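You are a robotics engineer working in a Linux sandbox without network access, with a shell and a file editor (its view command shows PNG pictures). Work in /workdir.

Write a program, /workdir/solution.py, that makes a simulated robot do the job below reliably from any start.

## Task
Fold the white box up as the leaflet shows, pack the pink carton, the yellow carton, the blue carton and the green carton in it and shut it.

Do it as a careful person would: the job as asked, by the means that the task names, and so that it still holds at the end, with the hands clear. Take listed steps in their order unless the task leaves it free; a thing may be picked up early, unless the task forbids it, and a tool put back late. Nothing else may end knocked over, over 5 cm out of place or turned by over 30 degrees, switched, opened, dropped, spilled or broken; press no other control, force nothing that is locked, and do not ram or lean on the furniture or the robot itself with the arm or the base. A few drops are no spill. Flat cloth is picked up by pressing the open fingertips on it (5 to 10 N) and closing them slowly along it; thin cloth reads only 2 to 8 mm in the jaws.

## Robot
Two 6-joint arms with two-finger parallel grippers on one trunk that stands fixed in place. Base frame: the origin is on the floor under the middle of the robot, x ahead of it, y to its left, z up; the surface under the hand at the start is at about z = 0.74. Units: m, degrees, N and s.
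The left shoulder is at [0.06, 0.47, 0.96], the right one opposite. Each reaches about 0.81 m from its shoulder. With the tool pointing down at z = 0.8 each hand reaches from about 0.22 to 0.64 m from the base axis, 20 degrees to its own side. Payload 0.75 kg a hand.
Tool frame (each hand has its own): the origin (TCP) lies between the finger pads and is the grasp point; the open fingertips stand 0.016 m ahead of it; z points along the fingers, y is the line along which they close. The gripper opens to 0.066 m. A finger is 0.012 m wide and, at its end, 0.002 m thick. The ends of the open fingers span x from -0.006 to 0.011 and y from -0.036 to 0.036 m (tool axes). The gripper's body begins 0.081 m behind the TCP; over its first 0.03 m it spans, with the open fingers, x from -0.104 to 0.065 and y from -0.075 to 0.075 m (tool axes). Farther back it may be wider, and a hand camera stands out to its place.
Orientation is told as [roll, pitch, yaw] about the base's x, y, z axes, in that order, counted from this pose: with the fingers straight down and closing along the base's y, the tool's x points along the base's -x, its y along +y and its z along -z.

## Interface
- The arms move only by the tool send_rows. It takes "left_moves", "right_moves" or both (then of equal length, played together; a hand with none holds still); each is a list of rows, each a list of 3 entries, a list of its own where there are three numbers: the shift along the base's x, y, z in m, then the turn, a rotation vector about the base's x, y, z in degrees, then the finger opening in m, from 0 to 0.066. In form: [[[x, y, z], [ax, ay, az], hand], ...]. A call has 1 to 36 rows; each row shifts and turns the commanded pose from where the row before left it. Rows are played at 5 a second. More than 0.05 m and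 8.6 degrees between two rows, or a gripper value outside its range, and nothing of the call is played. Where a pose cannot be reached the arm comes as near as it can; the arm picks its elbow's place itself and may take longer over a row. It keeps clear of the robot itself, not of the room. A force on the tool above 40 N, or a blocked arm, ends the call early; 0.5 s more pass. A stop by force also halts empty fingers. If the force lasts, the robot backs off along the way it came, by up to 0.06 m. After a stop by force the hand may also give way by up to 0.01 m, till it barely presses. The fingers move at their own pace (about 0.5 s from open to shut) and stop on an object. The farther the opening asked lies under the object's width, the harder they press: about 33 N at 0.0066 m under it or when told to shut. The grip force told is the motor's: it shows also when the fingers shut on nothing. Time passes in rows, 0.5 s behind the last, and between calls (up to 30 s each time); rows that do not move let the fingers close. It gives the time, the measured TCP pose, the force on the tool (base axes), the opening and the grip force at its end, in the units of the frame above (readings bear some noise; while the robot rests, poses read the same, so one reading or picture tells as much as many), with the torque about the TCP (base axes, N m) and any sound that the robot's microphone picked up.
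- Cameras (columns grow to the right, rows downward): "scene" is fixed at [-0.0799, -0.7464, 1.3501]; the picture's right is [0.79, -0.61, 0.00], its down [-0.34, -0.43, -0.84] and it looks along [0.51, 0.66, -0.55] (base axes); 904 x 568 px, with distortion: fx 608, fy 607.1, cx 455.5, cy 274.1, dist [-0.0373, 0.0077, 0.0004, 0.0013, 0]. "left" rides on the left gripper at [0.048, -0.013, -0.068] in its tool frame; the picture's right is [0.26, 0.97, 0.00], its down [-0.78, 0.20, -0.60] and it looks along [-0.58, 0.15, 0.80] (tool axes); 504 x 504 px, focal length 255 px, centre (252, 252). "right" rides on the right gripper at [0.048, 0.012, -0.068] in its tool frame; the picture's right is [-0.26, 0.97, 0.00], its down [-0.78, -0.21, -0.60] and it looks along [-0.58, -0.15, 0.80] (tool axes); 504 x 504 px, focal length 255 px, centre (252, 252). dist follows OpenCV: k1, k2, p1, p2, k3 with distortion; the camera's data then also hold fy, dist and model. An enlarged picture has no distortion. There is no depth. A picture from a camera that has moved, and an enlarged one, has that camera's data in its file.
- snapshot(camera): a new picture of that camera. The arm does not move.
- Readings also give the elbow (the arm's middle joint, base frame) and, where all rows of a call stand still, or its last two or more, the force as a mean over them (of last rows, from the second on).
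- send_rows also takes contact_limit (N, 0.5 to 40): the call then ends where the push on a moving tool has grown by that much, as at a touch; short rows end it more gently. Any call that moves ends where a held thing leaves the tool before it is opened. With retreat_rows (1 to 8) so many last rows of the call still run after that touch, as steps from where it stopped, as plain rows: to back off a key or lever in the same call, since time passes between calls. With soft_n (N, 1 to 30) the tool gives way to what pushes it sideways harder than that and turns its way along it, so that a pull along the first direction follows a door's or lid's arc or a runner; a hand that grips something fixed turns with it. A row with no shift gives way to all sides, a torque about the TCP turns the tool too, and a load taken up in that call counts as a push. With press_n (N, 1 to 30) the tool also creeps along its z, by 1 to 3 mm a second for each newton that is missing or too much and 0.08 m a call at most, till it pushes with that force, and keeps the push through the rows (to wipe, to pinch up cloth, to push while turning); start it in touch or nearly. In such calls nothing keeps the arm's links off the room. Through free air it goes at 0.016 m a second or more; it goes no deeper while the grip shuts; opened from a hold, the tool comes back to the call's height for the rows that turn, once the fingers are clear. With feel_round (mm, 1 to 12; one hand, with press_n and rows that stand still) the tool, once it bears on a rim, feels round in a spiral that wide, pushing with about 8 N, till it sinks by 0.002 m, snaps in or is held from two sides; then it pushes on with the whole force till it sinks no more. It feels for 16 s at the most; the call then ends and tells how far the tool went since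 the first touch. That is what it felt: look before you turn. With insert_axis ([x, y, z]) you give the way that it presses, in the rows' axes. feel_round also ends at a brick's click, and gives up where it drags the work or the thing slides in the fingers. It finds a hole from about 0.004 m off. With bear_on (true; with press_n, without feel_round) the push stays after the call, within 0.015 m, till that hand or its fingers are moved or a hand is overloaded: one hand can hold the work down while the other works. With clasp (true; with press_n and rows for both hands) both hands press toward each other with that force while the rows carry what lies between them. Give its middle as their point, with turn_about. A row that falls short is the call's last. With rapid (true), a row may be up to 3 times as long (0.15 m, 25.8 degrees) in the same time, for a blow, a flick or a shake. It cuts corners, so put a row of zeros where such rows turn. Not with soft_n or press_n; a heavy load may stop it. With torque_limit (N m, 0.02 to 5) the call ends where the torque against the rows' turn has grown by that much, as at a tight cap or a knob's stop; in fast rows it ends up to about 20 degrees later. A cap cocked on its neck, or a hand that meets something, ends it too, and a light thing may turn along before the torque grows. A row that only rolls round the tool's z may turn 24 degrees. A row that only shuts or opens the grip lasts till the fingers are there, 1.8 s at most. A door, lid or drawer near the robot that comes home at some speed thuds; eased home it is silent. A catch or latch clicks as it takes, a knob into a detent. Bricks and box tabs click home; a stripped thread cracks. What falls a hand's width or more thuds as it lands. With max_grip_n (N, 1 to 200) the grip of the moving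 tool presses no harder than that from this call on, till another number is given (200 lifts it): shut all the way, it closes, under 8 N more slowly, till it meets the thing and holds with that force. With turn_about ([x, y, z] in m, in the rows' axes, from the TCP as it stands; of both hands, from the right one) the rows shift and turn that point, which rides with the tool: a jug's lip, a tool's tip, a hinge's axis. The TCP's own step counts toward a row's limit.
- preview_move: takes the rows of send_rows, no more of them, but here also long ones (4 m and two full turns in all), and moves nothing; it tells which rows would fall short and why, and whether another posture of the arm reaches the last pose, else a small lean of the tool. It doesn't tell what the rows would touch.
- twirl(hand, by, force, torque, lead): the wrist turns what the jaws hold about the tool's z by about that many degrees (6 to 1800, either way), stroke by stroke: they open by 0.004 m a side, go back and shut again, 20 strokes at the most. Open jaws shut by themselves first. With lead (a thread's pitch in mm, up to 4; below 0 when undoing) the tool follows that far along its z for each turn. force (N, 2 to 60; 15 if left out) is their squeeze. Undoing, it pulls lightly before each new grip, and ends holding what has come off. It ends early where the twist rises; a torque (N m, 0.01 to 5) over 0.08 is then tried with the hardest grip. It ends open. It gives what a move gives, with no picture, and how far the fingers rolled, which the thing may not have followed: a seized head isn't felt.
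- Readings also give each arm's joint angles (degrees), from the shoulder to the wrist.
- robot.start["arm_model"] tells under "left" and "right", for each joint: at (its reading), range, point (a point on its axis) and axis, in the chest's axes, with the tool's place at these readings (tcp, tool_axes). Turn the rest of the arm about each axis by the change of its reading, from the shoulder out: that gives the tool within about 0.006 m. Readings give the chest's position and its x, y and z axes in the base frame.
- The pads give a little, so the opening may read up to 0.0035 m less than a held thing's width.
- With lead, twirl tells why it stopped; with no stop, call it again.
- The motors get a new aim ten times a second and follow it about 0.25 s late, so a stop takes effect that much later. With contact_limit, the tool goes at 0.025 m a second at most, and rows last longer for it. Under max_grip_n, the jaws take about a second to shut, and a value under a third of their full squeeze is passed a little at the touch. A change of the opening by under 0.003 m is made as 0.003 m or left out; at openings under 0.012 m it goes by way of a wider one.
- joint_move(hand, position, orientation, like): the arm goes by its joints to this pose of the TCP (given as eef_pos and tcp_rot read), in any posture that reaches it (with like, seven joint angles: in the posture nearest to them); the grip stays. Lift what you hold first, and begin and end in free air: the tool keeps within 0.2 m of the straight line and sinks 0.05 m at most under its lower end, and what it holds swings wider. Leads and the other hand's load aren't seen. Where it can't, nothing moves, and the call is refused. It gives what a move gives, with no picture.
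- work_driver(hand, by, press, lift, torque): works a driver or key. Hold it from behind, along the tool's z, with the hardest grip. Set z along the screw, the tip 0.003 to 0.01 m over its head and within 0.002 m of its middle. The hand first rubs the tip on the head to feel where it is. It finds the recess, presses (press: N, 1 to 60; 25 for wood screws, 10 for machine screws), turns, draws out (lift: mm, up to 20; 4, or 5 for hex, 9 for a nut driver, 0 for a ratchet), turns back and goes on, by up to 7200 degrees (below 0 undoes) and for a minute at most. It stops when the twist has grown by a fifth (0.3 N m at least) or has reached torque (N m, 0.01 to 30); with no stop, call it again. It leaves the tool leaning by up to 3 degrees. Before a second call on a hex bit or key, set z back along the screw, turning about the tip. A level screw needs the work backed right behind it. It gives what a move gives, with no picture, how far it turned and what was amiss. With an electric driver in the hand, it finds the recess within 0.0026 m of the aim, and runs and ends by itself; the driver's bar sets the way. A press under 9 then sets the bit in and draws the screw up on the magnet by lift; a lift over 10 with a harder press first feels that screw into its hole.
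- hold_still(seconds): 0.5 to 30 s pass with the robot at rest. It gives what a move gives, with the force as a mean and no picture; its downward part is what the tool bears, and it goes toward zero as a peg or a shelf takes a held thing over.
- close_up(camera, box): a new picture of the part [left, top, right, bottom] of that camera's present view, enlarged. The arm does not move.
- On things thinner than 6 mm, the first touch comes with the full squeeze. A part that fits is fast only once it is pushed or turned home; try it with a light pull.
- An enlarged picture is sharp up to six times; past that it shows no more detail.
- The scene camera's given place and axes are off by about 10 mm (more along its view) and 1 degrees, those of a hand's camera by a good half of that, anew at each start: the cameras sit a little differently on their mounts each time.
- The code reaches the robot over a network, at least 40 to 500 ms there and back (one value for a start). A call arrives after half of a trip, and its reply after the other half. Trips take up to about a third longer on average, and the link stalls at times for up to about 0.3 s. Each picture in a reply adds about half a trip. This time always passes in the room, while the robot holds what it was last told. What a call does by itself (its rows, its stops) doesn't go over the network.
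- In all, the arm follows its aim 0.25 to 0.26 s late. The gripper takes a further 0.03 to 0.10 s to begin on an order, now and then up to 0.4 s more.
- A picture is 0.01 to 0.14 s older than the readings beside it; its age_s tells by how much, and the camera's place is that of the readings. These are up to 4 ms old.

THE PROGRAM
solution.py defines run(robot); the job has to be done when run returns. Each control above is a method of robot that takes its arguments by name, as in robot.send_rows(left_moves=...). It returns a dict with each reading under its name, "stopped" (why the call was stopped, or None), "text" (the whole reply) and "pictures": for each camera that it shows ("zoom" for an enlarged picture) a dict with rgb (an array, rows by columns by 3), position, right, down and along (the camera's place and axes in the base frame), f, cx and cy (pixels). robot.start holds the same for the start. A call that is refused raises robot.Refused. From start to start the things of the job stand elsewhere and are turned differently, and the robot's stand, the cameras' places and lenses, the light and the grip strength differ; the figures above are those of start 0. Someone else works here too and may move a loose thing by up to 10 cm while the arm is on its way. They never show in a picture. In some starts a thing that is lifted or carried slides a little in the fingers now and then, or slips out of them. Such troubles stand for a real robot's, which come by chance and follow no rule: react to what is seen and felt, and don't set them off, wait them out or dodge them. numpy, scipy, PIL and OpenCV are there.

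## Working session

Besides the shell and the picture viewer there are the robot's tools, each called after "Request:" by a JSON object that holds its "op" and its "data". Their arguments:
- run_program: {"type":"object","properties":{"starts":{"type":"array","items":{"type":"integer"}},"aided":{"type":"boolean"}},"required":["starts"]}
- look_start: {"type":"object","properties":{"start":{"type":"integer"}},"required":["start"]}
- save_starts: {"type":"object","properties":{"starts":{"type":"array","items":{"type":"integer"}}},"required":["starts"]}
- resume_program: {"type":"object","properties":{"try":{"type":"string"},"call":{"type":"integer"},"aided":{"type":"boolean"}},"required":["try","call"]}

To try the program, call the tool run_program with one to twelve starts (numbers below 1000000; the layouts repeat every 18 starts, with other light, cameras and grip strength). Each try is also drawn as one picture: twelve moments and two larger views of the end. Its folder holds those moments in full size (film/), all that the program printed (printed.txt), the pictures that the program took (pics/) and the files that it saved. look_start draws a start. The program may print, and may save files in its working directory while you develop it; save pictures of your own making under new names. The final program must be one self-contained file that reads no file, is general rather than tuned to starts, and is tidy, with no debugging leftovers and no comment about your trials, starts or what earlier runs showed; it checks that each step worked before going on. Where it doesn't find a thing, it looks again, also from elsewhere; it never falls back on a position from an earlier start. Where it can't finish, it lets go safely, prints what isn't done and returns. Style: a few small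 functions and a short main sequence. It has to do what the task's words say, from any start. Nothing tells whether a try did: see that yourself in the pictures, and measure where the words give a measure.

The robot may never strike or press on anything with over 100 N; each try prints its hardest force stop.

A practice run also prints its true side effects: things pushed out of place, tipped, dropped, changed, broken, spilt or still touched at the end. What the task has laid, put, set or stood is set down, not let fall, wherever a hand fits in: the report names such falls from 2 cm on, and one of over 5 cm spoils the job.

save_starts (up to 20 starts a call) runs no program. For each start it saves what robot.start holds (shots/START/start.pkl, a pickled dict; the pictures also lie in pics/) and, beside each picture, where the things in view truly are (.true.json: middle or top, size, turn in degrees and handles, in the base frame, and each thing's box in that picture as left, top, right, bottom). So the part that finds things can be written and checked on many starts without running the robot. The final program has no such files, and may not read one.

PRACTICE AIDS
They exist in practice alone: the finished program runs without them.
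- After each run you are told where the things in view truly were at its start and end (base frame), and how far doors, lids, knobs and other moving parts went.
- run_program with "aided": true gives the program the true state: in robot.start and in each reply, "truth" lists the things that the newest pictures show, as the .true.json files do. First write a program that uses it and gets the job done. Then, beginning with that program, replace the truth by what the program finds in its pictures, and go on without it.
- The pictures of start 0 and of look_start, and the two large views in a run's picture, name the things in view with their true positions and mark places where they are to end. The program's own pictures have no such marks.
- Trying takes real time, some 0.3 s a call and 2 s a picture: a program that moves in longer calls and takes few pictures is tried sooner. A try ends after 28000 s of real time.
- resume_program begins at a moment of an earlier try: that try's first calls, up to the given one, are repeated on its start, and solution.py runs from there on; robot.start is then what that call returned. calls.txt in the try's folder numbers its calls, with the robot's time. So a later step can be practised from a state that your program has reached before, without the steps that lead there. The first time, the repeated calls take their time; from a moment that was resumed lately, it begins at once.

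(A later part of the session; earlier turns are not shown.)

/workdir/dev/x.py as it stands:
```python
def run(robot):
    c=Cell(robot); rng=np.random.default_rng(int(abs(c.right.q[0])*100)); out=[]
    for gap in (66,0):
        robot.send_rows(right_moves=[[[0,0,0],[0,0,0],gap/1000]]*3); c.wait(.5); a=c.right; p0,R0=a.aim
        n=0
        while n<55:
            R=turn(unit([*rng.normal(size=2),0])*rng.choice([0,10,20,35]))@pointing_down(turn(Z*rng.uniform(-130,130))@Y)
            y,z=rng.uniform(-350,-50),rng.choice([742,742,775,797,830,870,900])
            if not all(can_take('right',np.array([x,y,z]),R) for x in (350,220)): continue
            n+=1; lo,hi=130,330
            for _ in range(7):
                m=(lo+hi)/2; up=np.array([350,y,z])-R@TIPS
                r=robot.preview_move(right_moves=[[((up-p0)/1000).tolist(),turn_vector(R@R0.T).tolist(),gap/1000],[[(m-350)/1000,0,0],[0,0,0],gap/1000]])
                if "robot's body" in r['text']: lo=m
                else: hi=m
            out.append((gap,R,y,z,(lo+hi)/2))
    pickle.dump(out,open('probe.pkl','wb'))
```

View /workdir/pics/s.png

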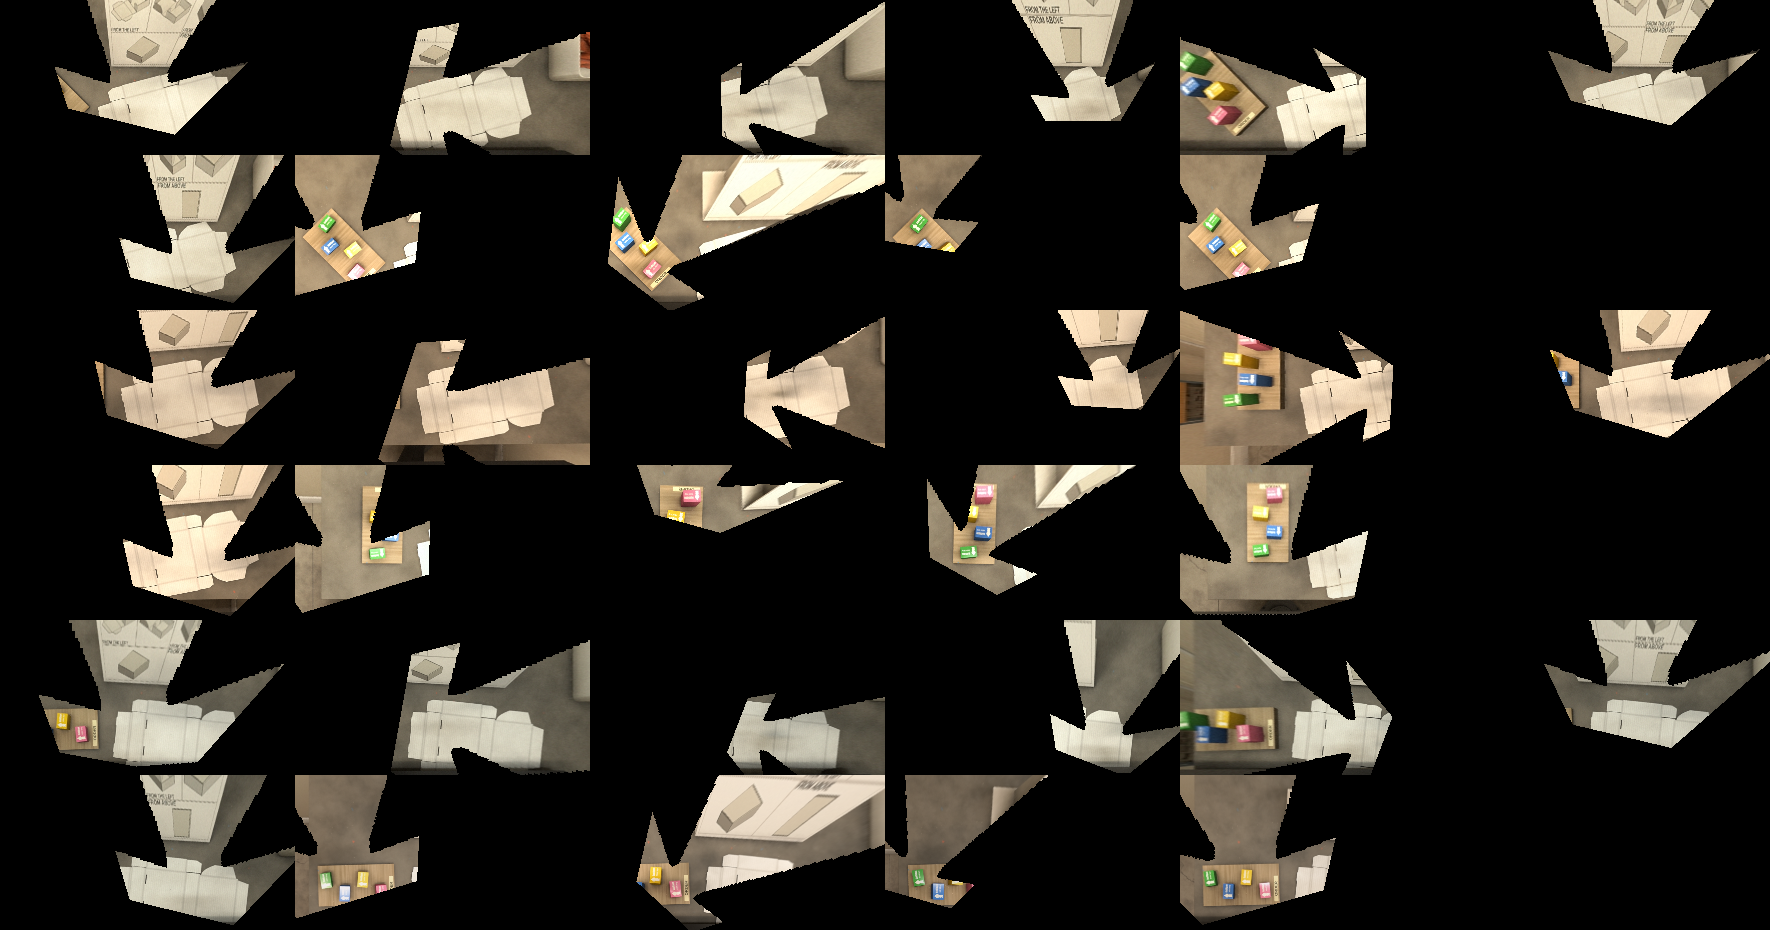

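```bash
cd /workdir && wc -l src/*.py dev/x.py dev/xc.py dev/devtools.py && cat src/a_base.py
```

```text
  563 src/a_base.py
  153 src/b_cell.py
  216 src/c_fold.py
  124 src/d_walls.py
   84 src/f_lid.py
   17 dev/x.py
   21 dev/xc.py
   66 dev/devtools.py
 1244 total
"""Fold the white mailer box, pack the four cartons in it and shut it.

Lengths are in mm, angles in degrees, forces in N. The box's own axes: x to its right side,
y to its back wall, z up. A hand's pose is that of the point midway between its fingertips.
"""
import re
from collections import namedtuple
from itertools import product

import cv2
import numpy as np
from scipy.ndimage import map_coordinates, maximum_filter
from scipy.optimize import least_squares
from scipy.spatial.transform import Rotation

X, Y, Z = np.eye(3)


class Failed(Exception):
    """A step that could not be done."""


# ---------------------------------------------------------------- geometry

def sin(a):
    return np.sin(np.radians(a))


def cos(a):
    return np.cos(np.radians(a))


def atan2(y, x):
    return np.degrees(np.arctan2(y, x))


def wrap(a):
    return (a + 180) % 360 - 180


def unit(v):
    return np.asarray(v, float) / np.linalg.norm(v)


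def turn(vector):
    """Rotation matrix of a rotation vector."""
    return cv2.Rodrigues(np.radians(np.asarray(vector, float)))[0]


def turn_vector(R):
    return Rotation.from_matrix(R).as_rotvec(degrees=True)


def pointing_down(across):
    """Axes of a hand that points down and closes along this level direction."""
    return np.column_stack([np.cross(across, -Z), across, -Z])


# ---------------------------------------------------------------- the arms

SHOULDER = {'left': np.array([60., 470, 960]), 'right': np.array([60., -470, 960])}
UPPER_ARM, FOREARM, WRIST, CRANK = 305.9, 300.0, 200.0, 11.31
WRIST_TO_TOOL = np.array([[0., 0, 1], [0, 1, 0], [-1, 0, 0]])
TIPS = np.array([3.6, 0, 16])
STIFFNESS = np.array([86, 530, 455, 100, 400, 100])  # N m per radian
OPEN = 66
HAND_BALLS = (20, 35), (60, 50), (120, 85), (200, 75)  # a hand as balls: how far behind its tips, how wide
PLATFORM_EDGE, PLATFORM_TOP = 178, 830  # the robot's own platform overhangs the table

# press: force that the hand is to exert; finger: which fingertip exerts it (-1 or 1, 0 for both);
# squeeze: how much narrower than the gap the fingers are told to be.
Pose = namedtuple('Pose', 'p R gap press finger squeeze', defaults=(np.zeros(3), 0, 0))


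def forearm_axes(q):
    return turn(Z * q[0]) @ turn(Y * (q[1] + q[2] - 90))


def forward(hand, q):
    F = forearm_axes(q)
    R = F @ turn(X * q[3]) @ turn(Y * q[4]) @ turn(X * q[5]) @ WRIST_TO_TOOL
    elbow = SHOULDER[hand] + turn(Z * q[0]) @ turn(Y * (q[1] + CRANK)) @ Z * UPPER_ARM
    return elbow + F[:, 0] * FOREARM + R @ (Z * WRIST + TIPS), R


def wrist_from_shoulder(hand, p, R):
    return p - R @ (Z * WRIST + TIPS) - SHOULDER[hand]


def inverse(hand, p, R, near=None):
    """Joint angles for a pose: those nearest to `near`, else those with the plain wrist."""
    w = wrist_from_shoulder(hand, p, R)
    d = np.linalg.norm(w)
    up, down = (np.degrees(np.arccos(min(1, (a * a + d * d - b * b) / (2 * a * d))))
                for a, b in ((UPPER_ARM, FOREARM), (FOREARM, UPPER_ARM)))
    q = np.zeros(6)
    q[:3] = atan2(w[1], w[0]), 90 - atan2(w[2], np.hypot(*w[:2])) - up - CRANK, up + down + CRANK
    W = forearm_axes(q).T @ R @ WRIST_TO_TOOL.T
    q[3:] = atan2(W[1, 0], -W[2, 0]), atan2(np.hypot(*W[1:, 0]), W[0, 0]), atan2(W[0, 1], W[0, 2])
    if near is None:
        return q
    flipped = q * [1, 1, 1, 1, -1, 1] + [0, 0, 0, 180, 0, 180]
    return min((near + wrap(c - near) for c in (q, flipped)), key=lambda c: abs(c - near).sum())


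def can_take(hand, p, R, near=None):
    """Whether the arm reaches a pose, with its wrist bent and no joint at its end."""
    q = inverse(hand, p, R, near)
    return (np.linalg.norm(wrist_from_shoulder(hand, p, R)) < 592 and q[1] < 68 and q[2] < 174
            and 9 < q[4] < 122 and max(abs(q[3]), abs(q[5])) < 168)


def hands_apart(a, b):
    """Whether two hands, each given by its place and axes, leave each other room."""
    return all(np.linalg.norm(a[0] - a[1][:, 2] * i - b[0] + b[1][:, 2] * j) > r + s
               for (i, r), (j, s) in product(HAND_BALLS, HAND_BALLS))


def joint_play(q):
    """How far the joints sag under the arm's weight, and how far they trail for their friction."""
    hand = (turn(Y * (q[1] + q[2] - 90)) @ turn(X * q[3]) @ turn(Y * q[4]))[0, 0]
    elbow = 0.0152 * FOREARM * sin(q[1] + q[2]) + 0.745 * hand
    shoulder = elbow + 0.0309 * UPPER_ARM * sin(q[1] + CRANK)
    return (np.array([0, 0.11 * shoulder, 0.15 * elbow, 0, 0, 0]),
            np.array([0.19, 0.43 + 0.028 * abs(shoulder), 0.47, 0.2, 0.18, 0.2]))


def joint_give(hand, q, pose):
    """How far the joints' aims must lie beyond the joints for the hand to press as the pose asks."""
    def finger(angles):
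        p, R = forward(hand, angles)
        return p + R[:, 1] * pose.finger * pose.gap / 2
    levers = np.array([finger(q + e * 0.1) - finger(q) for e in np.eye(6)]) / np.radians(0.1) / 1000
    return np.degrees(levers @ pose.press / STIFFNESS)


class Arm:
    """One arm: its readings, and the rows that bring it to a pose in spite of its soft joints."""

    def __init__(self, hand, reply):
        self.hand = hand
        self.offset = np.zeros(6)
        self.read(reply)
        self.restart(min(OPEN, round(self.opening)))
        self.aim = self.tool(self.q - joint_play(self.q)[0])

    def tool(self, q):
        p, R = forward(self.hand, q)
        return p - R @ TIPS, R

    def read(self, reply):
        R = Rotation.from_euler('xyz', reply[self.hand + '_tcp_rot'], degrees=True).as_matrix() * [-1, 1, -1]
        p = np.array(reply[self.hand + '_eef_pos']) * 1000 + R @ TIPS
        m = -1 if self.hand == 'left' else 1
        self.q = inverse(self.hand, p, R, np.delete(reply[self.hand + '_joint angles'], 2) * [m, 1, 1, m, 1, m])
        self.opening = reply[self.hand + '_finger_gap'] * 1000
        self.grip = reply[self.hand + '_finger_force']
        self.force = np.array(reply[self.hand + '_force'])

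    def restart(self, gap):
        """Go on from where the arm is, as the robot does after a stop."""
        self.want, self.driven, self.trail = self.q.copy(), self.q.copy(), np.zeros(6)
        self.aim, self.adrift = self.tool(self.q), True
        self.last = Pose(*self.pose(), gap)

    def trim(self):
        """In free air: put the aim right by part of what the hand is off its goal."""
        (p, R), (p0, R0) = self.tool(self.q), self.tool(self.want)
        k, self.adrift = 1 if self.adrift else 0.6, False
        self.aim = self.aim[0] + k * (p - p0), turn(k * turn_vector(R @ R0.T)) @ self.aim[1]

    def pose(self):
        return forward(self.hand, self.q + self.offset)

    def goal(self):
        p, R = forward(self.hand, self.want + self.offset)
        return self.last._replace(p=p, R=R)

    def steps(self, poses, shift, angle):
        """The path through these poses, in steps of one row."""
        a, out = self.goal(), []
        for b in poses:
            w = turn_vector(b.R @ a.R.T)
            n = int(max(np.linalg.norm(b.p - a.p) / shift, np.linalg.norm(w) / angle) + 0.999) or 1
            out += [Pose(a.p + (b.p - a.p) * k, turn(w * k) @ a.R, a.gap + (b.gap - a.gap) * k,
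                         a.press + (b.press - a.press) * k, b.finger or a.finger, b.squeeze)
                    for k in np.arange(1, n + 1) / n]
            a = b
        return out

    def row(self, pose):
        self.want = inverse(self.hand, pose.p, pose.R, self.want + self.offset) - self.offset
        self.trail = np.clip(self.trail + (self.want - self.driven) / 0.05, -1, 1)
        self.driven, self.last = self.want, pose
        give, (sag, play) = joint_give(self.hand, self.want, pose), joint_play(self.want)
        load = give / 0.06 * (np.linalg.norm(pose.press) > 15)
        q = self.want + give - sag + np.clip(self.trail + load, -1, 1) * play
        before, self.aim = self.aim, self.tool(q)
        return ((self.aim[0] - before[0]) / 1000, turn_vector(self.aim[1] @ before[1].T),
                float(np.clip(pose.gap - pose.squeeze, 0, OPEN)) / 1000)


# ---------------------------------------------------------------- the box as a model

CARD, HALF_CARD = 3, 1.5
SLOT_X, SLOT_Y = (35, 71), (-76.5, -72.5)
Panel = namedtuple('Panel', 'parent crease outward outline')


def make_panels():
    """The panels of the flat blank, parents first."""
    def both(*half):
        return np.array([*half, *((-x, y) for x, y in half[::-1])], float)

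    panels = {
        'base': Panel(None, (0, 0), (0, 1), both((96.5, -81.5), (96.5, 81.5))),
        'front wall': Panel('base', (0, -81.5), (0, -1), both((97.3, -135.5), (97.3, -81.5))),
        'wall top': Panel('front wall', (0, -135), (0, -1), both((93, -141.5), (93, -135))),
        'inner wall': Panel('wall top', (0, -141.5), (0, -1), both((90, -193.5), (93, -141.5))),
        'back wall': Panel('base', (0, 81.5), (0, 1), both((97, 81.5), (97, 135))),
        'lid': Panel('back wall', (0, 135), (0, 1), both((92.2, 135), (92.2, 287.2))),
        'lid flap': Panel('lid', (0, 287.2), (0, 1), both((86.7, 287.2), (75.3, 331.5)))}
    right = {
        'side': ('base', (96.5, 0), (1, 0), [(96.5, -78.5), (149.5, -78.5), (149.5, 78.5), (96.5, 78.5)]),
        'front ear': ('side', (123, -78.5), (0, -1),
                      [(99.5, -138.5), (138, -138.5), (148, -117), (148, -78.5), (99.5, -78.5)]),
        'back ear': ('side', (123, 78.5), (0, 1),
                     [(99.5, 78.5), (148, 78.5), (148, 117), (138, 138.5), (99.5, 138.5)]),
        'lid wing': ('lid', (92.2, 210), (1, 0),
                     [(92.2, 139.3), (107.6, 146), (119.8, 159), (129.2, 174.3), (136.7, 190), (136.7, 264),
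                      (92.2, 280.3)])}
    for side, k in (('left ', -1), ('right ', 1)):
        for name, (parent, crease, outward, outline) in right.items():
            panels[side + name] = Panel(side + parent if parent == 'side' else parent, (k * crease[0], crease[1]),
                                        (k * outward[0], outward[1]), (np.array(outline) * [k, 1])[::k])
    return panels


PANELS = make_panels()
NAMES = list(PANELS)


def carried_by(creases):
    """The numbers of the panels that turn with any of these creases."""
    def carried(name):
        return name is not None and (name in creases or carried(PANELS[name].parent))
    return [i for i, name in enumerate(NAMES) if carried(name)]


def bounds(outline):
    """The planes round a panel, its two faces first: their outward normals and their distances."""
    sides = np.roll(outline, -1, 0) - outline
    normals = sides[:, ::-1] * [1, -1] / np.linalg.norm(sides, axis=1)[:, None]
    return np.vstack([Z, -Z, np.insert(normals, 2, 0, 1)]), np.r_[HALF_CARD, HALF_CARD, (outline * normals).sum(1)]


BOUNDS = [bounds(panel.outline) for panel in PANELS.values()]


def on_blank(xy):
    return any((normals[2:, :2] @ xy < distances[2:]).all() for normals, distances in BOUNDS)


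def make_rims():
    """Points along the rims of all panels' faces: their panel, their place in the blank, and the rim's direction."""
    rows = [[0, k * x, y, HALF_CARD, 1, 0, 0] for k in (1, -1) for x in range(38, 70, 5) for y in SLOT_Y]
    for i, (name, panel) in enumerate(PANELS.items()):
        for a, b in zip(panel.outline, np.roll(panel.outline, -1, 0)):
            count = int(np.linalg.norm(b - a) / 5)
            for p in a + (b - a) * (np.arange(count)[:, None] + 0.5) / max(count, 1):
                if not (name == 'inner wall' and p[1] < -193 and SLOT_X[0] - 2 < abs(p[0]) < SLOT_X[1] + 2):
                    rows += [[i, *p, z, *unit(b - a), 0] for z in (HALF_CARD, -HALF_CARD)]
    rows = np.array(rows)
    return rows[:, 0].astype(int), rows[:, 1:4], rows[:, 4:]


RIM_PANEL, RIM_POINT, RIM_ALONG = make_rims()
# For each plane round each panel, whether it is white: faces and folds are, cut edges are brown.
WHITE = [np.array([True, True, *(on_blank((a + b) / 2 + n[:2]) for a, b, n in
                                 zip(panel.outline, np.roll(panel.outline, -1, 0), normals[2:]))])
         for panel, (normals, _) in zip(PANELS.values(), BOUNDS)]


def place_panels(centre, yaw, angles):
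    """For each panel, the turn and shift that take its middle plane from the flat blank to its place."""
    Rs, shifts = [turn(Z * yaw)], [centre + Z * HALF_CARD]
    for name, angle in zip(NAMES[1:], angles):
        panel = PANELS[name]
        parent, crease = NAMES.index(panel.parent), np.array([*panel.crease, 0])
        bend = turn(np.array([panel.outward[1], -panel.outward[0], 0]) * angle)
        shifts.append(shifts[parent] + Rs[parent] @ (crease - bend @ crease))
        Rs.append(Rs[parent] @ bend)
    return np.array(Rs), np.array(shifts)


def rim_points(Rs, shifts, k):
    return np.einsum('nij,nj->ni', Rs[RIM_PANEL[k]], RIM_POINT[k]) + shifts[RIM_PANEL[k]]


def cast_rays(Rs, shifts, eye, points):
    """For the rays from the eye through these points: 1 where they meet white card, and how far before the point."""
    nearest, white = np.full(len(points), np.inf), np.zeros(len(points), int)
    for i, (normals, distances) in enumerate(BOUNDS):
        start, rays = (eye - shifts[i]) @ Rs[i], (points - eye) @ Rs[i]
        slope = normals @ rays.T + 1e-12
        t = (distances - normals @ start)[:, None] / slope
        entering = np.where(slope < 0, t, 0)
        enter = entering.max(0)
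        k = np.flatnonzero((enter > 0) & (enter < np.minimum(nearest, np.where(slope > 0, t, np.inf).min(0))))
        nearest[k], white[k] = enter[k], WHITE[i][entering[:, k].argmax(0)]
        if i == 0:
            x, y, _ = (start + rays[k] * enter[k, None]).T
            white[k[(SLOT_X[0] < abs(x)) & (abs(x) < SLOT_X[1]) & (SLOT_Y[0] < y) & (y < SLOT_Y[1])]] = 0
    return white, (1 - nearest) * np.linalg.norm(points - eye, axis=1)


# ---------------------------------------------------------------- pictures

Camera = namedtuple('Camera', 'R eye f centre')
SIZE = 504
TIP_CORNERS = np.array([[5.2, -33, 0], [-5.1, -33, 0], [-5.1, 33, 0], [5.2, 33, 0]])
# The ways in which the flanks of each open finger leave its end, as the right hand's camera sees them.
FLANKS = np.array([[[-39, 22.5], [-8.2, 44]], [[21, 40], [45, 4]]])


def pixels(camera, points):
    d = (points - camera.eye) @ camera.R
    return camera.centre + camera.f * d[..., :2] / np.maximum(d[..., 2:], 1)


def brightness(picture):
    """Log brightness, in which an edge is as high in shadow as in light, and brown is dark."""
    return cv2.GaussianBlur(np.log(picture['rgb'] @ np.float32([0.05, 0.25, 0.7]) + 25), (0, 0), 0.8)


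def sample(image, uv):
    return map_coordinates(image, [uv[..., 1], uv[..., 0]], order=1, mode='nearest')


def find_steps(image, uv, normals, reach):
    """How far along each normal the best step from bright to dark lies, and its height."""
    s = np.arange(-reach - 1, reach + 1.1, 0.5)
    values = sample(image, uv[:, None] + normals[:, None] * s[:, None])
    drop, s = values[:, :-4] - values[:, 4:], s[2:-2]
    k = np.clip((drop * np.exp(-0.5 * (s / reach) ** 2)).argmax(1), 1, len(s) - 2)
    a, b, c = (drop[np.arange(len(k)), k + j] for j in (-1, 0, 1))
    return s[k] + np.clip(0.25 * (a - c) / np.minimum(a - 2 * b + c, -1e-6), -0.5, 0.5), b


def edge_maps(image, radius):
    """For each of 24 directions, whether the picture steps down that way within so many pixels."""
    dx, dy = (cv2.Sobel(image, -1, *order, scale=-1 / 8) for order in ((1, 0), (0, 1)))
    disc = cv2.getStructuringElement(cv2.MORPH_ELLIPSE, (2 * radius + 1,) * 2)
    steps = (dx * c + dy * s - 2 * abs(dx * s - dy * c)
             for c, s in np.float32([(cos(a), sin(a)) for a in range(0, 360, 15)]))
    return np.array([cv2.GaussianBlur(cv2.dilate(np.clip(step / 0.035 - 0.3, 0, 1), disc), (0, 0), radius / 2)
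                     for step in steps])


def edge_response(maps, uv, normals):
    cells, way = np.int32(np.clip(uv + 0.5, 0, SIZE - 1)), atan2(normals[..., 1], normals[..., 0])
    return maps[np.int32(way / 15 + 24.5) % 24, cells[..., 1], cells[..., 0]]


def finger_edges(corners):
    """Points along the flank, end and flank of each open finger, given its end's corners, and their inward normals."""
    corners = corners.reshape(-1, 2, 2, 2)
    outlines = np.concatenate([corners[:, :, :1] + FLANKS[:, :1], corners, corners[:, :, 1:] + FLANKS[:, 1:]], 2)
    t = np.diff(outlines, axis=2)[..., None, :]
    uv = outlines[:, :, :3, None] + t * np.linspace(0.13, 0.87, 12)[:, None]
    return uv, t[..., ::-1] * [-1, 1] / np.linalg.norm(t, axis=-1, keepdims=True) + 0 * uv


def find_corners(image, corners, reach):
    """The corners of the fingers' ends where their edges meet in the picture, and the share of edges found."""
    uv, normals = (v.reshape(-1, 2) for v in finger_edges(corners))
    gap, height = find_steps(image, uv, normals, reach)
    lines = np.array([cv2.fitLine(np.float32(points), cv2.DIST_HUBER, 0, 0.01, 0.01).reshape(2, 2)
                      for points in (uv + normals * gap[:, None]).reshape(6, -1, 2)], float)
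    return np.array([a[1] + a[0] * np.linalg.lstsq(np.column_stack([a[0], -b[0]]), b[1] - a[1], rcond=None)[0][0]
                     for a, b in zip(lines[[0, 1, 3, 4]], lines[[1, 2, 4, 5]])]), (height > 0.25).mean()


Mount = namedtuple('Mount', 'camera clear misfit')


def find_mount(arm, picture):
    """Where the camera sits on the hand, from the open fingertips, and which pixels they leave clear."""
    p, R = forward(arm.hand, arm.q)
    axes = np.column_stack([picture['right'], picture['down'], picture['along']])
    camera = Camera(R.T @ axes, (np.array(picture['position']) * 1000 - p) @ R, picture['f'],
                    np.array([picture['cx'], picture['cy']]) - 0.5)
    k = 1 if arm.hand == 'right' else -1
    image = brightness(picture)[:, ::k].copy()

    def corners_from(eye):
        return (pixels(camera._replace(eye=eye), TIP_CORNERS * [1, k, 1]) - camera.centre) * [k, 1] + camera.centre

    eyes = camera.eye + np.mgrid[-18:19:1.5, -18:19:1.5, -18:19:2].reshape(3, -1).T
    scores = edge_response(edge_maps(image, 3), *finger_edges(corners_from(eyes[:, None]))).sum((1, 2, 3))
    corners = corners_from(eyes[scores.argmax()])
    for reach in (6, 4, 3):
        corners, share = find_corners(image, corners, reach)
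    fit = least_squares(lambda eye: (corners_from(eye) - corners).ravel(), camera.eye, loss='soft_l1')
    clear = np.ones(image.shape, np.uint8)
    for (a, b), (u, v) in zip(corners_from(fit.x).reshape(2, 2, 2), FLANKS):
        cv2.fillPoly(clear, [np.int32([a + 15 * u, a, b, b + 15 * v])], 0)
    clear = cv2.erode(clear, np.ones((15, 15), np.uint8))[:, ::k] > 0
    return Mount(camera._replace(eye=fit.x), clear, abs(fit.fun).max() + 5 * (1 - share))


# ---------------------------------------------------------------- where everything is

# The estimate: per arm six joint offsets and the camera's tilt on its mount; the box's place and yaw;
# the creases' angles; and the small error that each picture's pose has of its own.
ARM_PART = {'right': slice(0, 9), 'left': slice(9, 18)}
CENTRE, YAW, ANGLES, JITTER = slice(18, 21), 21, slice(22, 36), slice(36, 42)
PLACE = [18, 19, YAW]
ARM_SPREAD, JITTER_SPREAD = [1.2, 0.7, 0.7, 2, 1.5, 2, 0.6, 0.6, 0.6], [0.3, 0.3, 0.3, 0.15, 0.15, 0.15]


def angle_index(name):
    return ANGLES.start + NAMES.index(name) - 1


Fit = namedtuple('Fit', 'score share x covariance expected found')


def bent(x, name, angle):
    return np.where(np.arange(len(x)) == angle_index(name), angle, x)


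class View:
    """What a hand's camera sees from one pose, and how well an estimate agrees with its picture."""

    def __init__(self, hand, q, mount, x, other_hand, picture=None):
        self.hand, self.q, self.mount = hand, q.copy(), mount
        camera, (tips, axes) = self.camera(x), other_hand
        grid = np.moveaxis(np.mgrid[2:SIZE:4, 2:SIZE:4][::-1], 0, -1)
        rays = np.insert((grid - camera.centre) / camera.f, 2, 1, -1) @ camera.R.T
        rays /= np.linalg.norm(rays, axis=-1, keepdims=True)
        free = camera.eye[0] + rays[..., 0] / rays[..., 2] * (PLATFORM_TOP - camera.eye[2]) > PLATFORM_EDGE
        for back, radius in HAND_BALLS:
            middle = tips - axes[:, 2] * back - camera.eye
            free &= rays @ middle < np.sqrt(max(middle @ middle - radius ** 2, 0))
        self.clear = np.pad((free & mount.clear[2::4, 2::4])[1:-1, 1:-1], 1)
        if picture:
            self.rgb, self.image = picture['rgb'], brightness(picture)
            self.brown = cv2.GaussianBlur(np.log(self.rgb + np.float32(20)) @ np.float32([1, 0, -1]), (0, 0), 1)

    def camera(self, x):
        part, jitter = x[ARM_PART[self.hand]], x[JITTER]
        p, R = forward(self.hand, self.q + part[:6])
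        R = turn(jitter[3:]) @ R @ turn(part[6:])
        return self.mount.camera._replace(R=R @ self.mount.camera.R, eye=p + jitter[:3] + R @ self.mount.camera.eye)

    def shows(self, uv):
        cells = np.int32(np.clip(uv, 0, SIZE - 1)) // 4
        return self.clear[cells[..., 1], cells[..., 0]]

    def edges(self, x, unsure=()):
        """The rims at which white ends: their numbers, points, ways from white to dark, and ways along them."""
        camera, (Rs, shifts) = self.camera(x), place_panels(x[CENTRE], x[YAW], x[ANGLES])
        points = rim_points(Rs, shifts, slice(None))
        along = np.einsum('nij,nj->ni', Rs[RIM_PANEL], RIM_ALONG)
        k = np.flatnonzero(~np.isin(RIM_PANEL, carried_by(unsure)))
        across = np.cross(along, points - camera.eye)
        across *= (np.linalg.norm(points - camera.eye, axis=1) / camera.f / np.linalg.norm(across, axis=1))[:, None]
        for width in (0.1, 1.6):
            (a, hidden), (b, covered) = (cast_rays(Rs, shifts, camera.eye, points[k] + across[k] * w)
                                         for w in (-width, width))
            across[k] *= (a - b)[:, None]
            k = k[a > b] if width > 1 else k[(a != b) & (np.maximum(hidden, covered) < 3)]
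        return k, points[k], across[k], along[k]

    def project(self, camera, points, out, along):
        """Pixels, normals in the picture, and weights (0 where an edge can't be seen)."""
        uv = pixels(camera, points)
        t = pixels(camera, points + along) - uv
        length = np.hypot(t[..., 0], t[..., 1]) + 1e-9
        normals = t[..., ::-1] * [1, -1] / length[..., None]
        width = ((pixels(camera, points + out) - uv) * normals).sum(-1)
        usable = self.shows(uv) & ((points - camera.eye) @ camera.R[:, 2] > 20)
        return uv, normals * np.sign(width)[..., None], usable * np.minimum(length, 1)

    def seen_edges(self, x, unsure=()):
        """The rims in sight: their numbers, pixels, normals and weights, and how the estimate moves them."""
        k, *edges = self.edges(x, unsure)
        uv, normals, weight = self.project(self.camera(x), *edges)
        k, uv, normals, weight = (v[weight > 0] for v in (k, uv, normals, weight))
        J, camera = np.zeros((len(k), len(x))), self.camera(x)
        points = rim_points(*place_panels(x[CENTRE], x[YAW], x[ANGLES]), k)
        for i, nudged in enumerate(x + np.eye(len(x)) * 0.01):
            moved = (pixels(camera, rim_points(*place_panels(nudged[CENTRE], nudged[YAW], nudged[ANGLES]), k))
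                     if CENTRE.start <= i < ANGLES.stop else pixels(self.camera(nudged), points))
            J[:, i] = ((moved - uv) * normals).sum(1) / 0.01
        return k, uv, normals, weight, J

    def doubt_left(self, x, covariance, wanted):
        """How unsure a picture from here would leave these parts of the estimate."""
        *_, weight, J = self.seen_edges(x)
        after = np.linalg.inv(np.linalg.inv(covariance) + J.T @ (J * weight[:, None]) / 25)
        return np.log(np.diag(after)[wanted]).sum() / 2

    def support(self, maps, *edges):
        uv, normals, weight = self.project(*edges)
        return (weight * (edge_response(maps, uv, normals) - 0.35)).sum(-1)

    def strip_support(self, x):
        """How much browner than their surroundings the cut edges are that face the camera."""
        camera, (Rs, shifts) = self.camera(x), place_panels(x[CENTRE], x[YAW], x[ANGLES])
        k = np.flatnonzero(RIM_POINT[:, 2] < 0)
        normals = Rs[RIM_PANEL[k]][:, :, 2]
        points = rim_points(Rs, shifts, k) + normals * HALF_CARD
        white, before = cast_rays(Rs, shifts, camera.eye, points)
        along = np.einsum('nij,nj->ni', Rs[RIM_PANEL[k]], RIM_ALONG[k])
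        uv, across, weight = self.project(camera, points, normals, along)
        width = abs(((pixels(camera, points + normals * CARD) - uv) * across).sum(1))
        beside = np.maximum(*(sample(self.brown, uv + across * (width[:, None] / 2 + 3) * side) for side in (1, -1)))
        return (weight * (np.clip(sample(self.brown, uv) - beside, 0, 0.15) - 0.02))[
            (white == 0) & (abs(before) < 1) & (width > 1.2)].sum()

    def likely_places(self, x, shift, angle, unsure=()):
        """Estimates with the box shifted and turned, by up to so much, to where the picture may show it."""
        camera, (_, points, out, along) = self.camera(x), self.edges(x, unsure)
        step, every = max(3, shift / 14), 1 + int(shift > 25) + int(shift > 60)
        maps = edge_maps(self.image, int(np.clip(0.7 * step * camera.f / (camera.eye[2] - x[CENTRE][2]), 3, 8)))
        grid, yaws = np.arange(-shift, shift + 0.1, step), np.arange(-angle, angle + 0.1, step * 0.4)
        shifts = np.stack([*np.meshgrid(grid, grid), np.zeros((len(grid),) * 2)], -1)
        scores = np.array([self.support(maps, camera, (points[::every] - x[CENTRE]) @ R + x[CENTRE] + shifts[:, :, None],
                                        out[::every] @ R, along[::every] @ R) for R in map(turn, np.outer(yaws, -Z))])
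        scores -= (shifts ** 2).sum(-1) / shift ** 2
        peaks = np.argwhere((scores == maximum_filter(scores, 3)) & (scores >= min(0.6 * scores.max(), scores.max())))
        for i, j, k in sorted(peaks, key=lambda peak: -scores[tuple(peak)])[:5]:
            guess = x.copy()
            guess[PLACE] += [*shifts[j, k, :2], yaws[i]]
            yield guess

    def likely_angles(self, x, name, low, high):
        """Estimates with a crease at the angles that the picture may show."""
        camera, maps = self.camera(x), edge_maps(self.image, 2)
        guesses = [bent(x, name, angle) for angle in np.arange(low, high + 0.1, 2)]
        scores = np.array([self.support(maps, camera, *self.edges(g)[1:]) + 8 * self.strip_support(g) for g in guesses])
        return [guesses[i] for i in np.argsort(-scores) if scores[i] == maximum_filter(scores, 7)[i]][:3]

    def fit(self, mean, covariance, x, unsure=()):
        """Kalman update from the cut edges, begun at x."""
        root = np.linalg.cholesky(covariance)
        z = np.linalg.solve(root, x - mean)
        for reach in (12, 8, 6, 4, 3, 3):
            k, uv, normals, seen, J = self.seen_edges(x, unsure)
            gap, height = find_steps(self.image, uv, normals, reach)
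            weight = seen * np.clip((height - 0.05) / 0.15, 0, 1) * self.shows(uv + normals * gap[:, None])
            J, step = J @ root, np.zeros(len(x))
            for scale in reach / np.array([1, 2, 4, 5]):
                w = weight / (1 + ((gap - J @ step) / scale) ** 2) ** 2 / max(2, reach / 1.5) ** 2
                information = J.T @ (J * w[:, None]) + np.eye(len(x))
                step = np.linalg.solve(information, J.T @ (w * gap) - z)
            z = z + step
            x = mean + root @ z
        found = (abs(gap - J @ step) < 1.5) & (height > 0.08)
        return Fit(seen[found].sum() - 0.7 * seen[~found].sum() - z @ z / 3, seen[found].sum() / (seen.sum() + 8), x,
                   root @ np.linalg.inv(information) @ root.T, k, k[found])
```

```bash
cd /workdir && cat src/b_cell.py
```

```text
Crease = namedtuple('Crease', 'name low high')  # a crease whose angle is known to lie in this range only


class Cell:
    """The robot's two arms and what it knows of the box."""

    def __init__(self, robot):
        self.robot = robot
        self.reply = robot.hold_still(seconds=0.5)
        self.left, self.right = self.arms = [Arm(hand, self.reply) for hand in ('left', 'right')]
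        self.mounts = {arm.hand: find_mount(arm, robot.start['pictures'][arm.hand]) for arm in self.arms
                       if arm.hand in robot.start.get('pictures', {})}
        self.x = np.zeros(JITTER.stop)
        self.x[CENTRE], self.x[YAW] = (370, -190, 740), 180
        self.covariance = np.diag(np.square(ARM_SPREAD * 2 + [1, 1, 2, 1] + [0.2] * 14 + JITTER_SPREAD))

    def at(self, x, y, z=0.0):
        """A point of the box's axes in the robot's."""
        return self.x[CENTRE] + self.way(x, y, z)

    def way(self, x, y, z=0.0):
        return turn(Z * self.x[YAW]) @ np.array([x, y, z], float)

    def angle(self, name):
        return self.x[angle_index(name)]

    def expect(self, name, angle, spread):
        self.forget(angle_index(name), spread)
        self.x[angle_index(name)] = angle

    def forget(self, index, spread):
        for i, s in np.broadcast(np.arange(len(self.x))[index], spread):
            self.covariance[i], self.covariance[:, i] = 0, 0
            self.covariance[i, i] = s * s

    def play(self, paths, **options):
        """Play one pose a row for each arm that has a path; tells whether all were played."""
        rows = {arm.hand + '_moves': [] for arm in paths}
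        for i in range(max(map(len, paths.values()))):
            step = [arm.row(path[min(i, len(path) - 1)]) for arm, path in paths.items()]
            n = 1 + int(max(max(np.linalg.norm(shift) / 0.048, np.linalg.norm(w) / 8.3) for shift, w, _ in step))
            for part, (shift, w, gap) in zip(rows.values(), step):
                part += [[(shift / n).tolist(), (w / n).tolist(), gap]] * n
        for i in range(0, len(part), 36):
            self.note(self.robot.send_rows(**{key: part[i:i + 36] for key, part in rows.items()}, **options))
            if self.reply['stopped'] or 'out of reach' in self.reply['text']:
                self.recover(paths)
                if max(map(float, re.findall(r'short by ([\d.]+) m', self.reply['text'])), default=0) > 0.009:
                    raise Failed('a hand cannot get where it is needed')
                return False
        return True

    def recover(self, moved):
        """A stop lets go of what both arms were told; a hand that was holding the work down takes that up again."""
        stopped = self.reply['stopped']
        holding = [(arm, arm.goal()) for arm in self.arms if arm not in moved and arm.last.press.any()]
        for arm in self.arms if stopped else moved:
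            arm.restart(arm.last.gap)
        for arm, pose in holding if stopped and 'force' not in stopped else ():
            self.move(arm, [pose])

    def note(self, reply):
        self.reply = reply
        for arm in self.arms:
            arm.read(reply)

    def move(self, arm, poses, shift=28, angle=5.5, **options):
        return self.play({arm: arm.steps(poses, shift, angle)}, **options)

    def wait(self, seconds):
        self.note(self.robot.hold_still(seconds=seconds))

    def travel(self, arm, pose, height=75):
        """Up, across by the joints, and down to a pose in free air."""
        start, level = arm.goal()._replace(press=np.zeros(3)), self.x[CENTRE][2] + height
        a, b = (np.array([*p[:2], max(p[2], level)]) for p in (start.p, pose.p))
        q0, q1 = inverse(arm.hand, a, start.R, arm.want), inverse(arm.hand, b, pose.R)
        n = int(abs(q1 - q0).max() / 12) + 1
        across = [Pose(*forward(arm.hand, q0 + (q1 - q0) * k / n), pose.gap) for k in range(1, n + 1)]
        across = [step._replace(p=np.array([*step.p[:2], max(step.p[2], level)])) for step in across]
        if not self.move(arm, [start._replace(p=a), *across, pose], shift=38, angle=7):
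            return False
        arm.trim()
        return True

    def other(self, arm):
        return self.left if arm is self.right else self.right

    def view(self, arm):
        picture = self.robot.snapshot(camera=arm.hand)['pictures'][arm.hand]
        if self.mounts[arm.hand].misfit > 3.5 and arm.opening > OPEN - 1:
            self.mounts[arm.hand] = min(self.mounts[arm.hand], find_mount(arm, picture), key=lambda m: m.misfit)
        return View(arm.hand, arm.q, self.mounts[arm.hand], self.x, self.other(arm).pose(), picture)

    def doubts(self, shift, angle, crease):
        """The estimate's covariance, if the box may have moved so far and this crease was bent."""
        variance = np.zeros(len(self.x))
        variance[PLACE] = np.square([shift, shift, angle]) / 4
        for i in carried_by([name for name in NAMES[1:] if self.angle(name) > 20]):
            variance[angle_index(NAMES[i])] = 4
        if crease:
            variance[angle_index(crease.name)] = (crease.high - crease.low) ** 2 / 4
        return self.covariance + np.diag(variance)

    def look(self, arm, shift=24, angle=8, crease=None, moved=True):
        """Take a picture, seek the box within `shift` and `angle` of its place, and tell whether it was found."""
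        self.x[JITTER] = 0
        self.forget(JITTER, JITTER_SPREAD)
        view, fits = self.view(arm), []
        covariance, unsure = self.doubts(shift * moved, angle * moved, crease), [crease.name] if crease else []
        for x in view.likely_places(self.x, shift, angle, unsure) if shift else [self.x]:
            guesses = view.likely_angles(view.fit(self.x, covariance, x, unsure).x, *crease) if crease else [x]
            mean = bent(self.x, crease.name, (crease.low + crease.high) / 2) if crease else self.x
            fits += [view.fit(mean, covariance, guess) for guess in guesses]
            best = max(fits, key=lambda fit: fit.score)
            if best.share > 0.8:
                break
        self.seen = view, best.x, best.expected, best.found
        self.share = best.share
        if best.share < 0.55:
            return False
        self.x, self.covariance = best.x, best.covariance
        for each in self.arms:
            each.offset = self.x[ARM_PART[each.hand]][:6].copy()
        return True

    def viewpoints(self, arm, point, height, crease):
        """Poses over this point of the box, the most telling first."""
        covariance, other, choices = self.doubts(20, 6, crease), self.other(arm).pose(), []
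        wanted = PLACE + [angle_index(crease.name)] * 2 if crease else PLACE
        guesses = [bent(self.x, crease.name, a) for a in np.linspace(crease.low, crease.high, 3)] if crease else [self.x]
        for spin, dx, dy in product((0, 70, -70), (-80, 0, 80), (-80, 0, 80)):
            R = turn(Z * spin) @ pointing_down(unit(arm.goal().R[:, 1] * [1, 1, 0]))
            p = self.at(*point, height) + R[:, 0] * 30 + (dx, dy, 0)
            if can_take(arm.hand, p, R) and hands_apart((p, R), other):
                q = inverse(arm.hand, p, R)
                view = View(arm.hand, q - arm.offset, self.mounts[arm.hand], self.x, other)
                doubt = max(view.doubt_left(x, covariance, wanted) for x in guesses)
                choices.append((doubt + abs(q - arm.q).max() / 100, Pose(p, R, OPEN)))
        return [pose for _, pose in sorted(choices, key=lambda choice: choice[0])]

    def inspect(self, arm, point, shift=20, angle=6, crease=None):
        """Look at this point of the box from above, and if the box isn't found, from elsewhere and more widely."""
        for height, rank in ((160, 0), (190, 2), (230, 0), (230, 4)):
            poses = self.viewpoints(arm, point, height, crease)
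            if poses:
                self.travel(arm, poses[min(rank, len(poses) - 1)])
                if self.look(arm, shift, angle, crease):
                    return
            shift, angle = min(shift * 2.5, 130), min(angle * 2.5, 40)
        raise Failed('the box is lost from sight')
```

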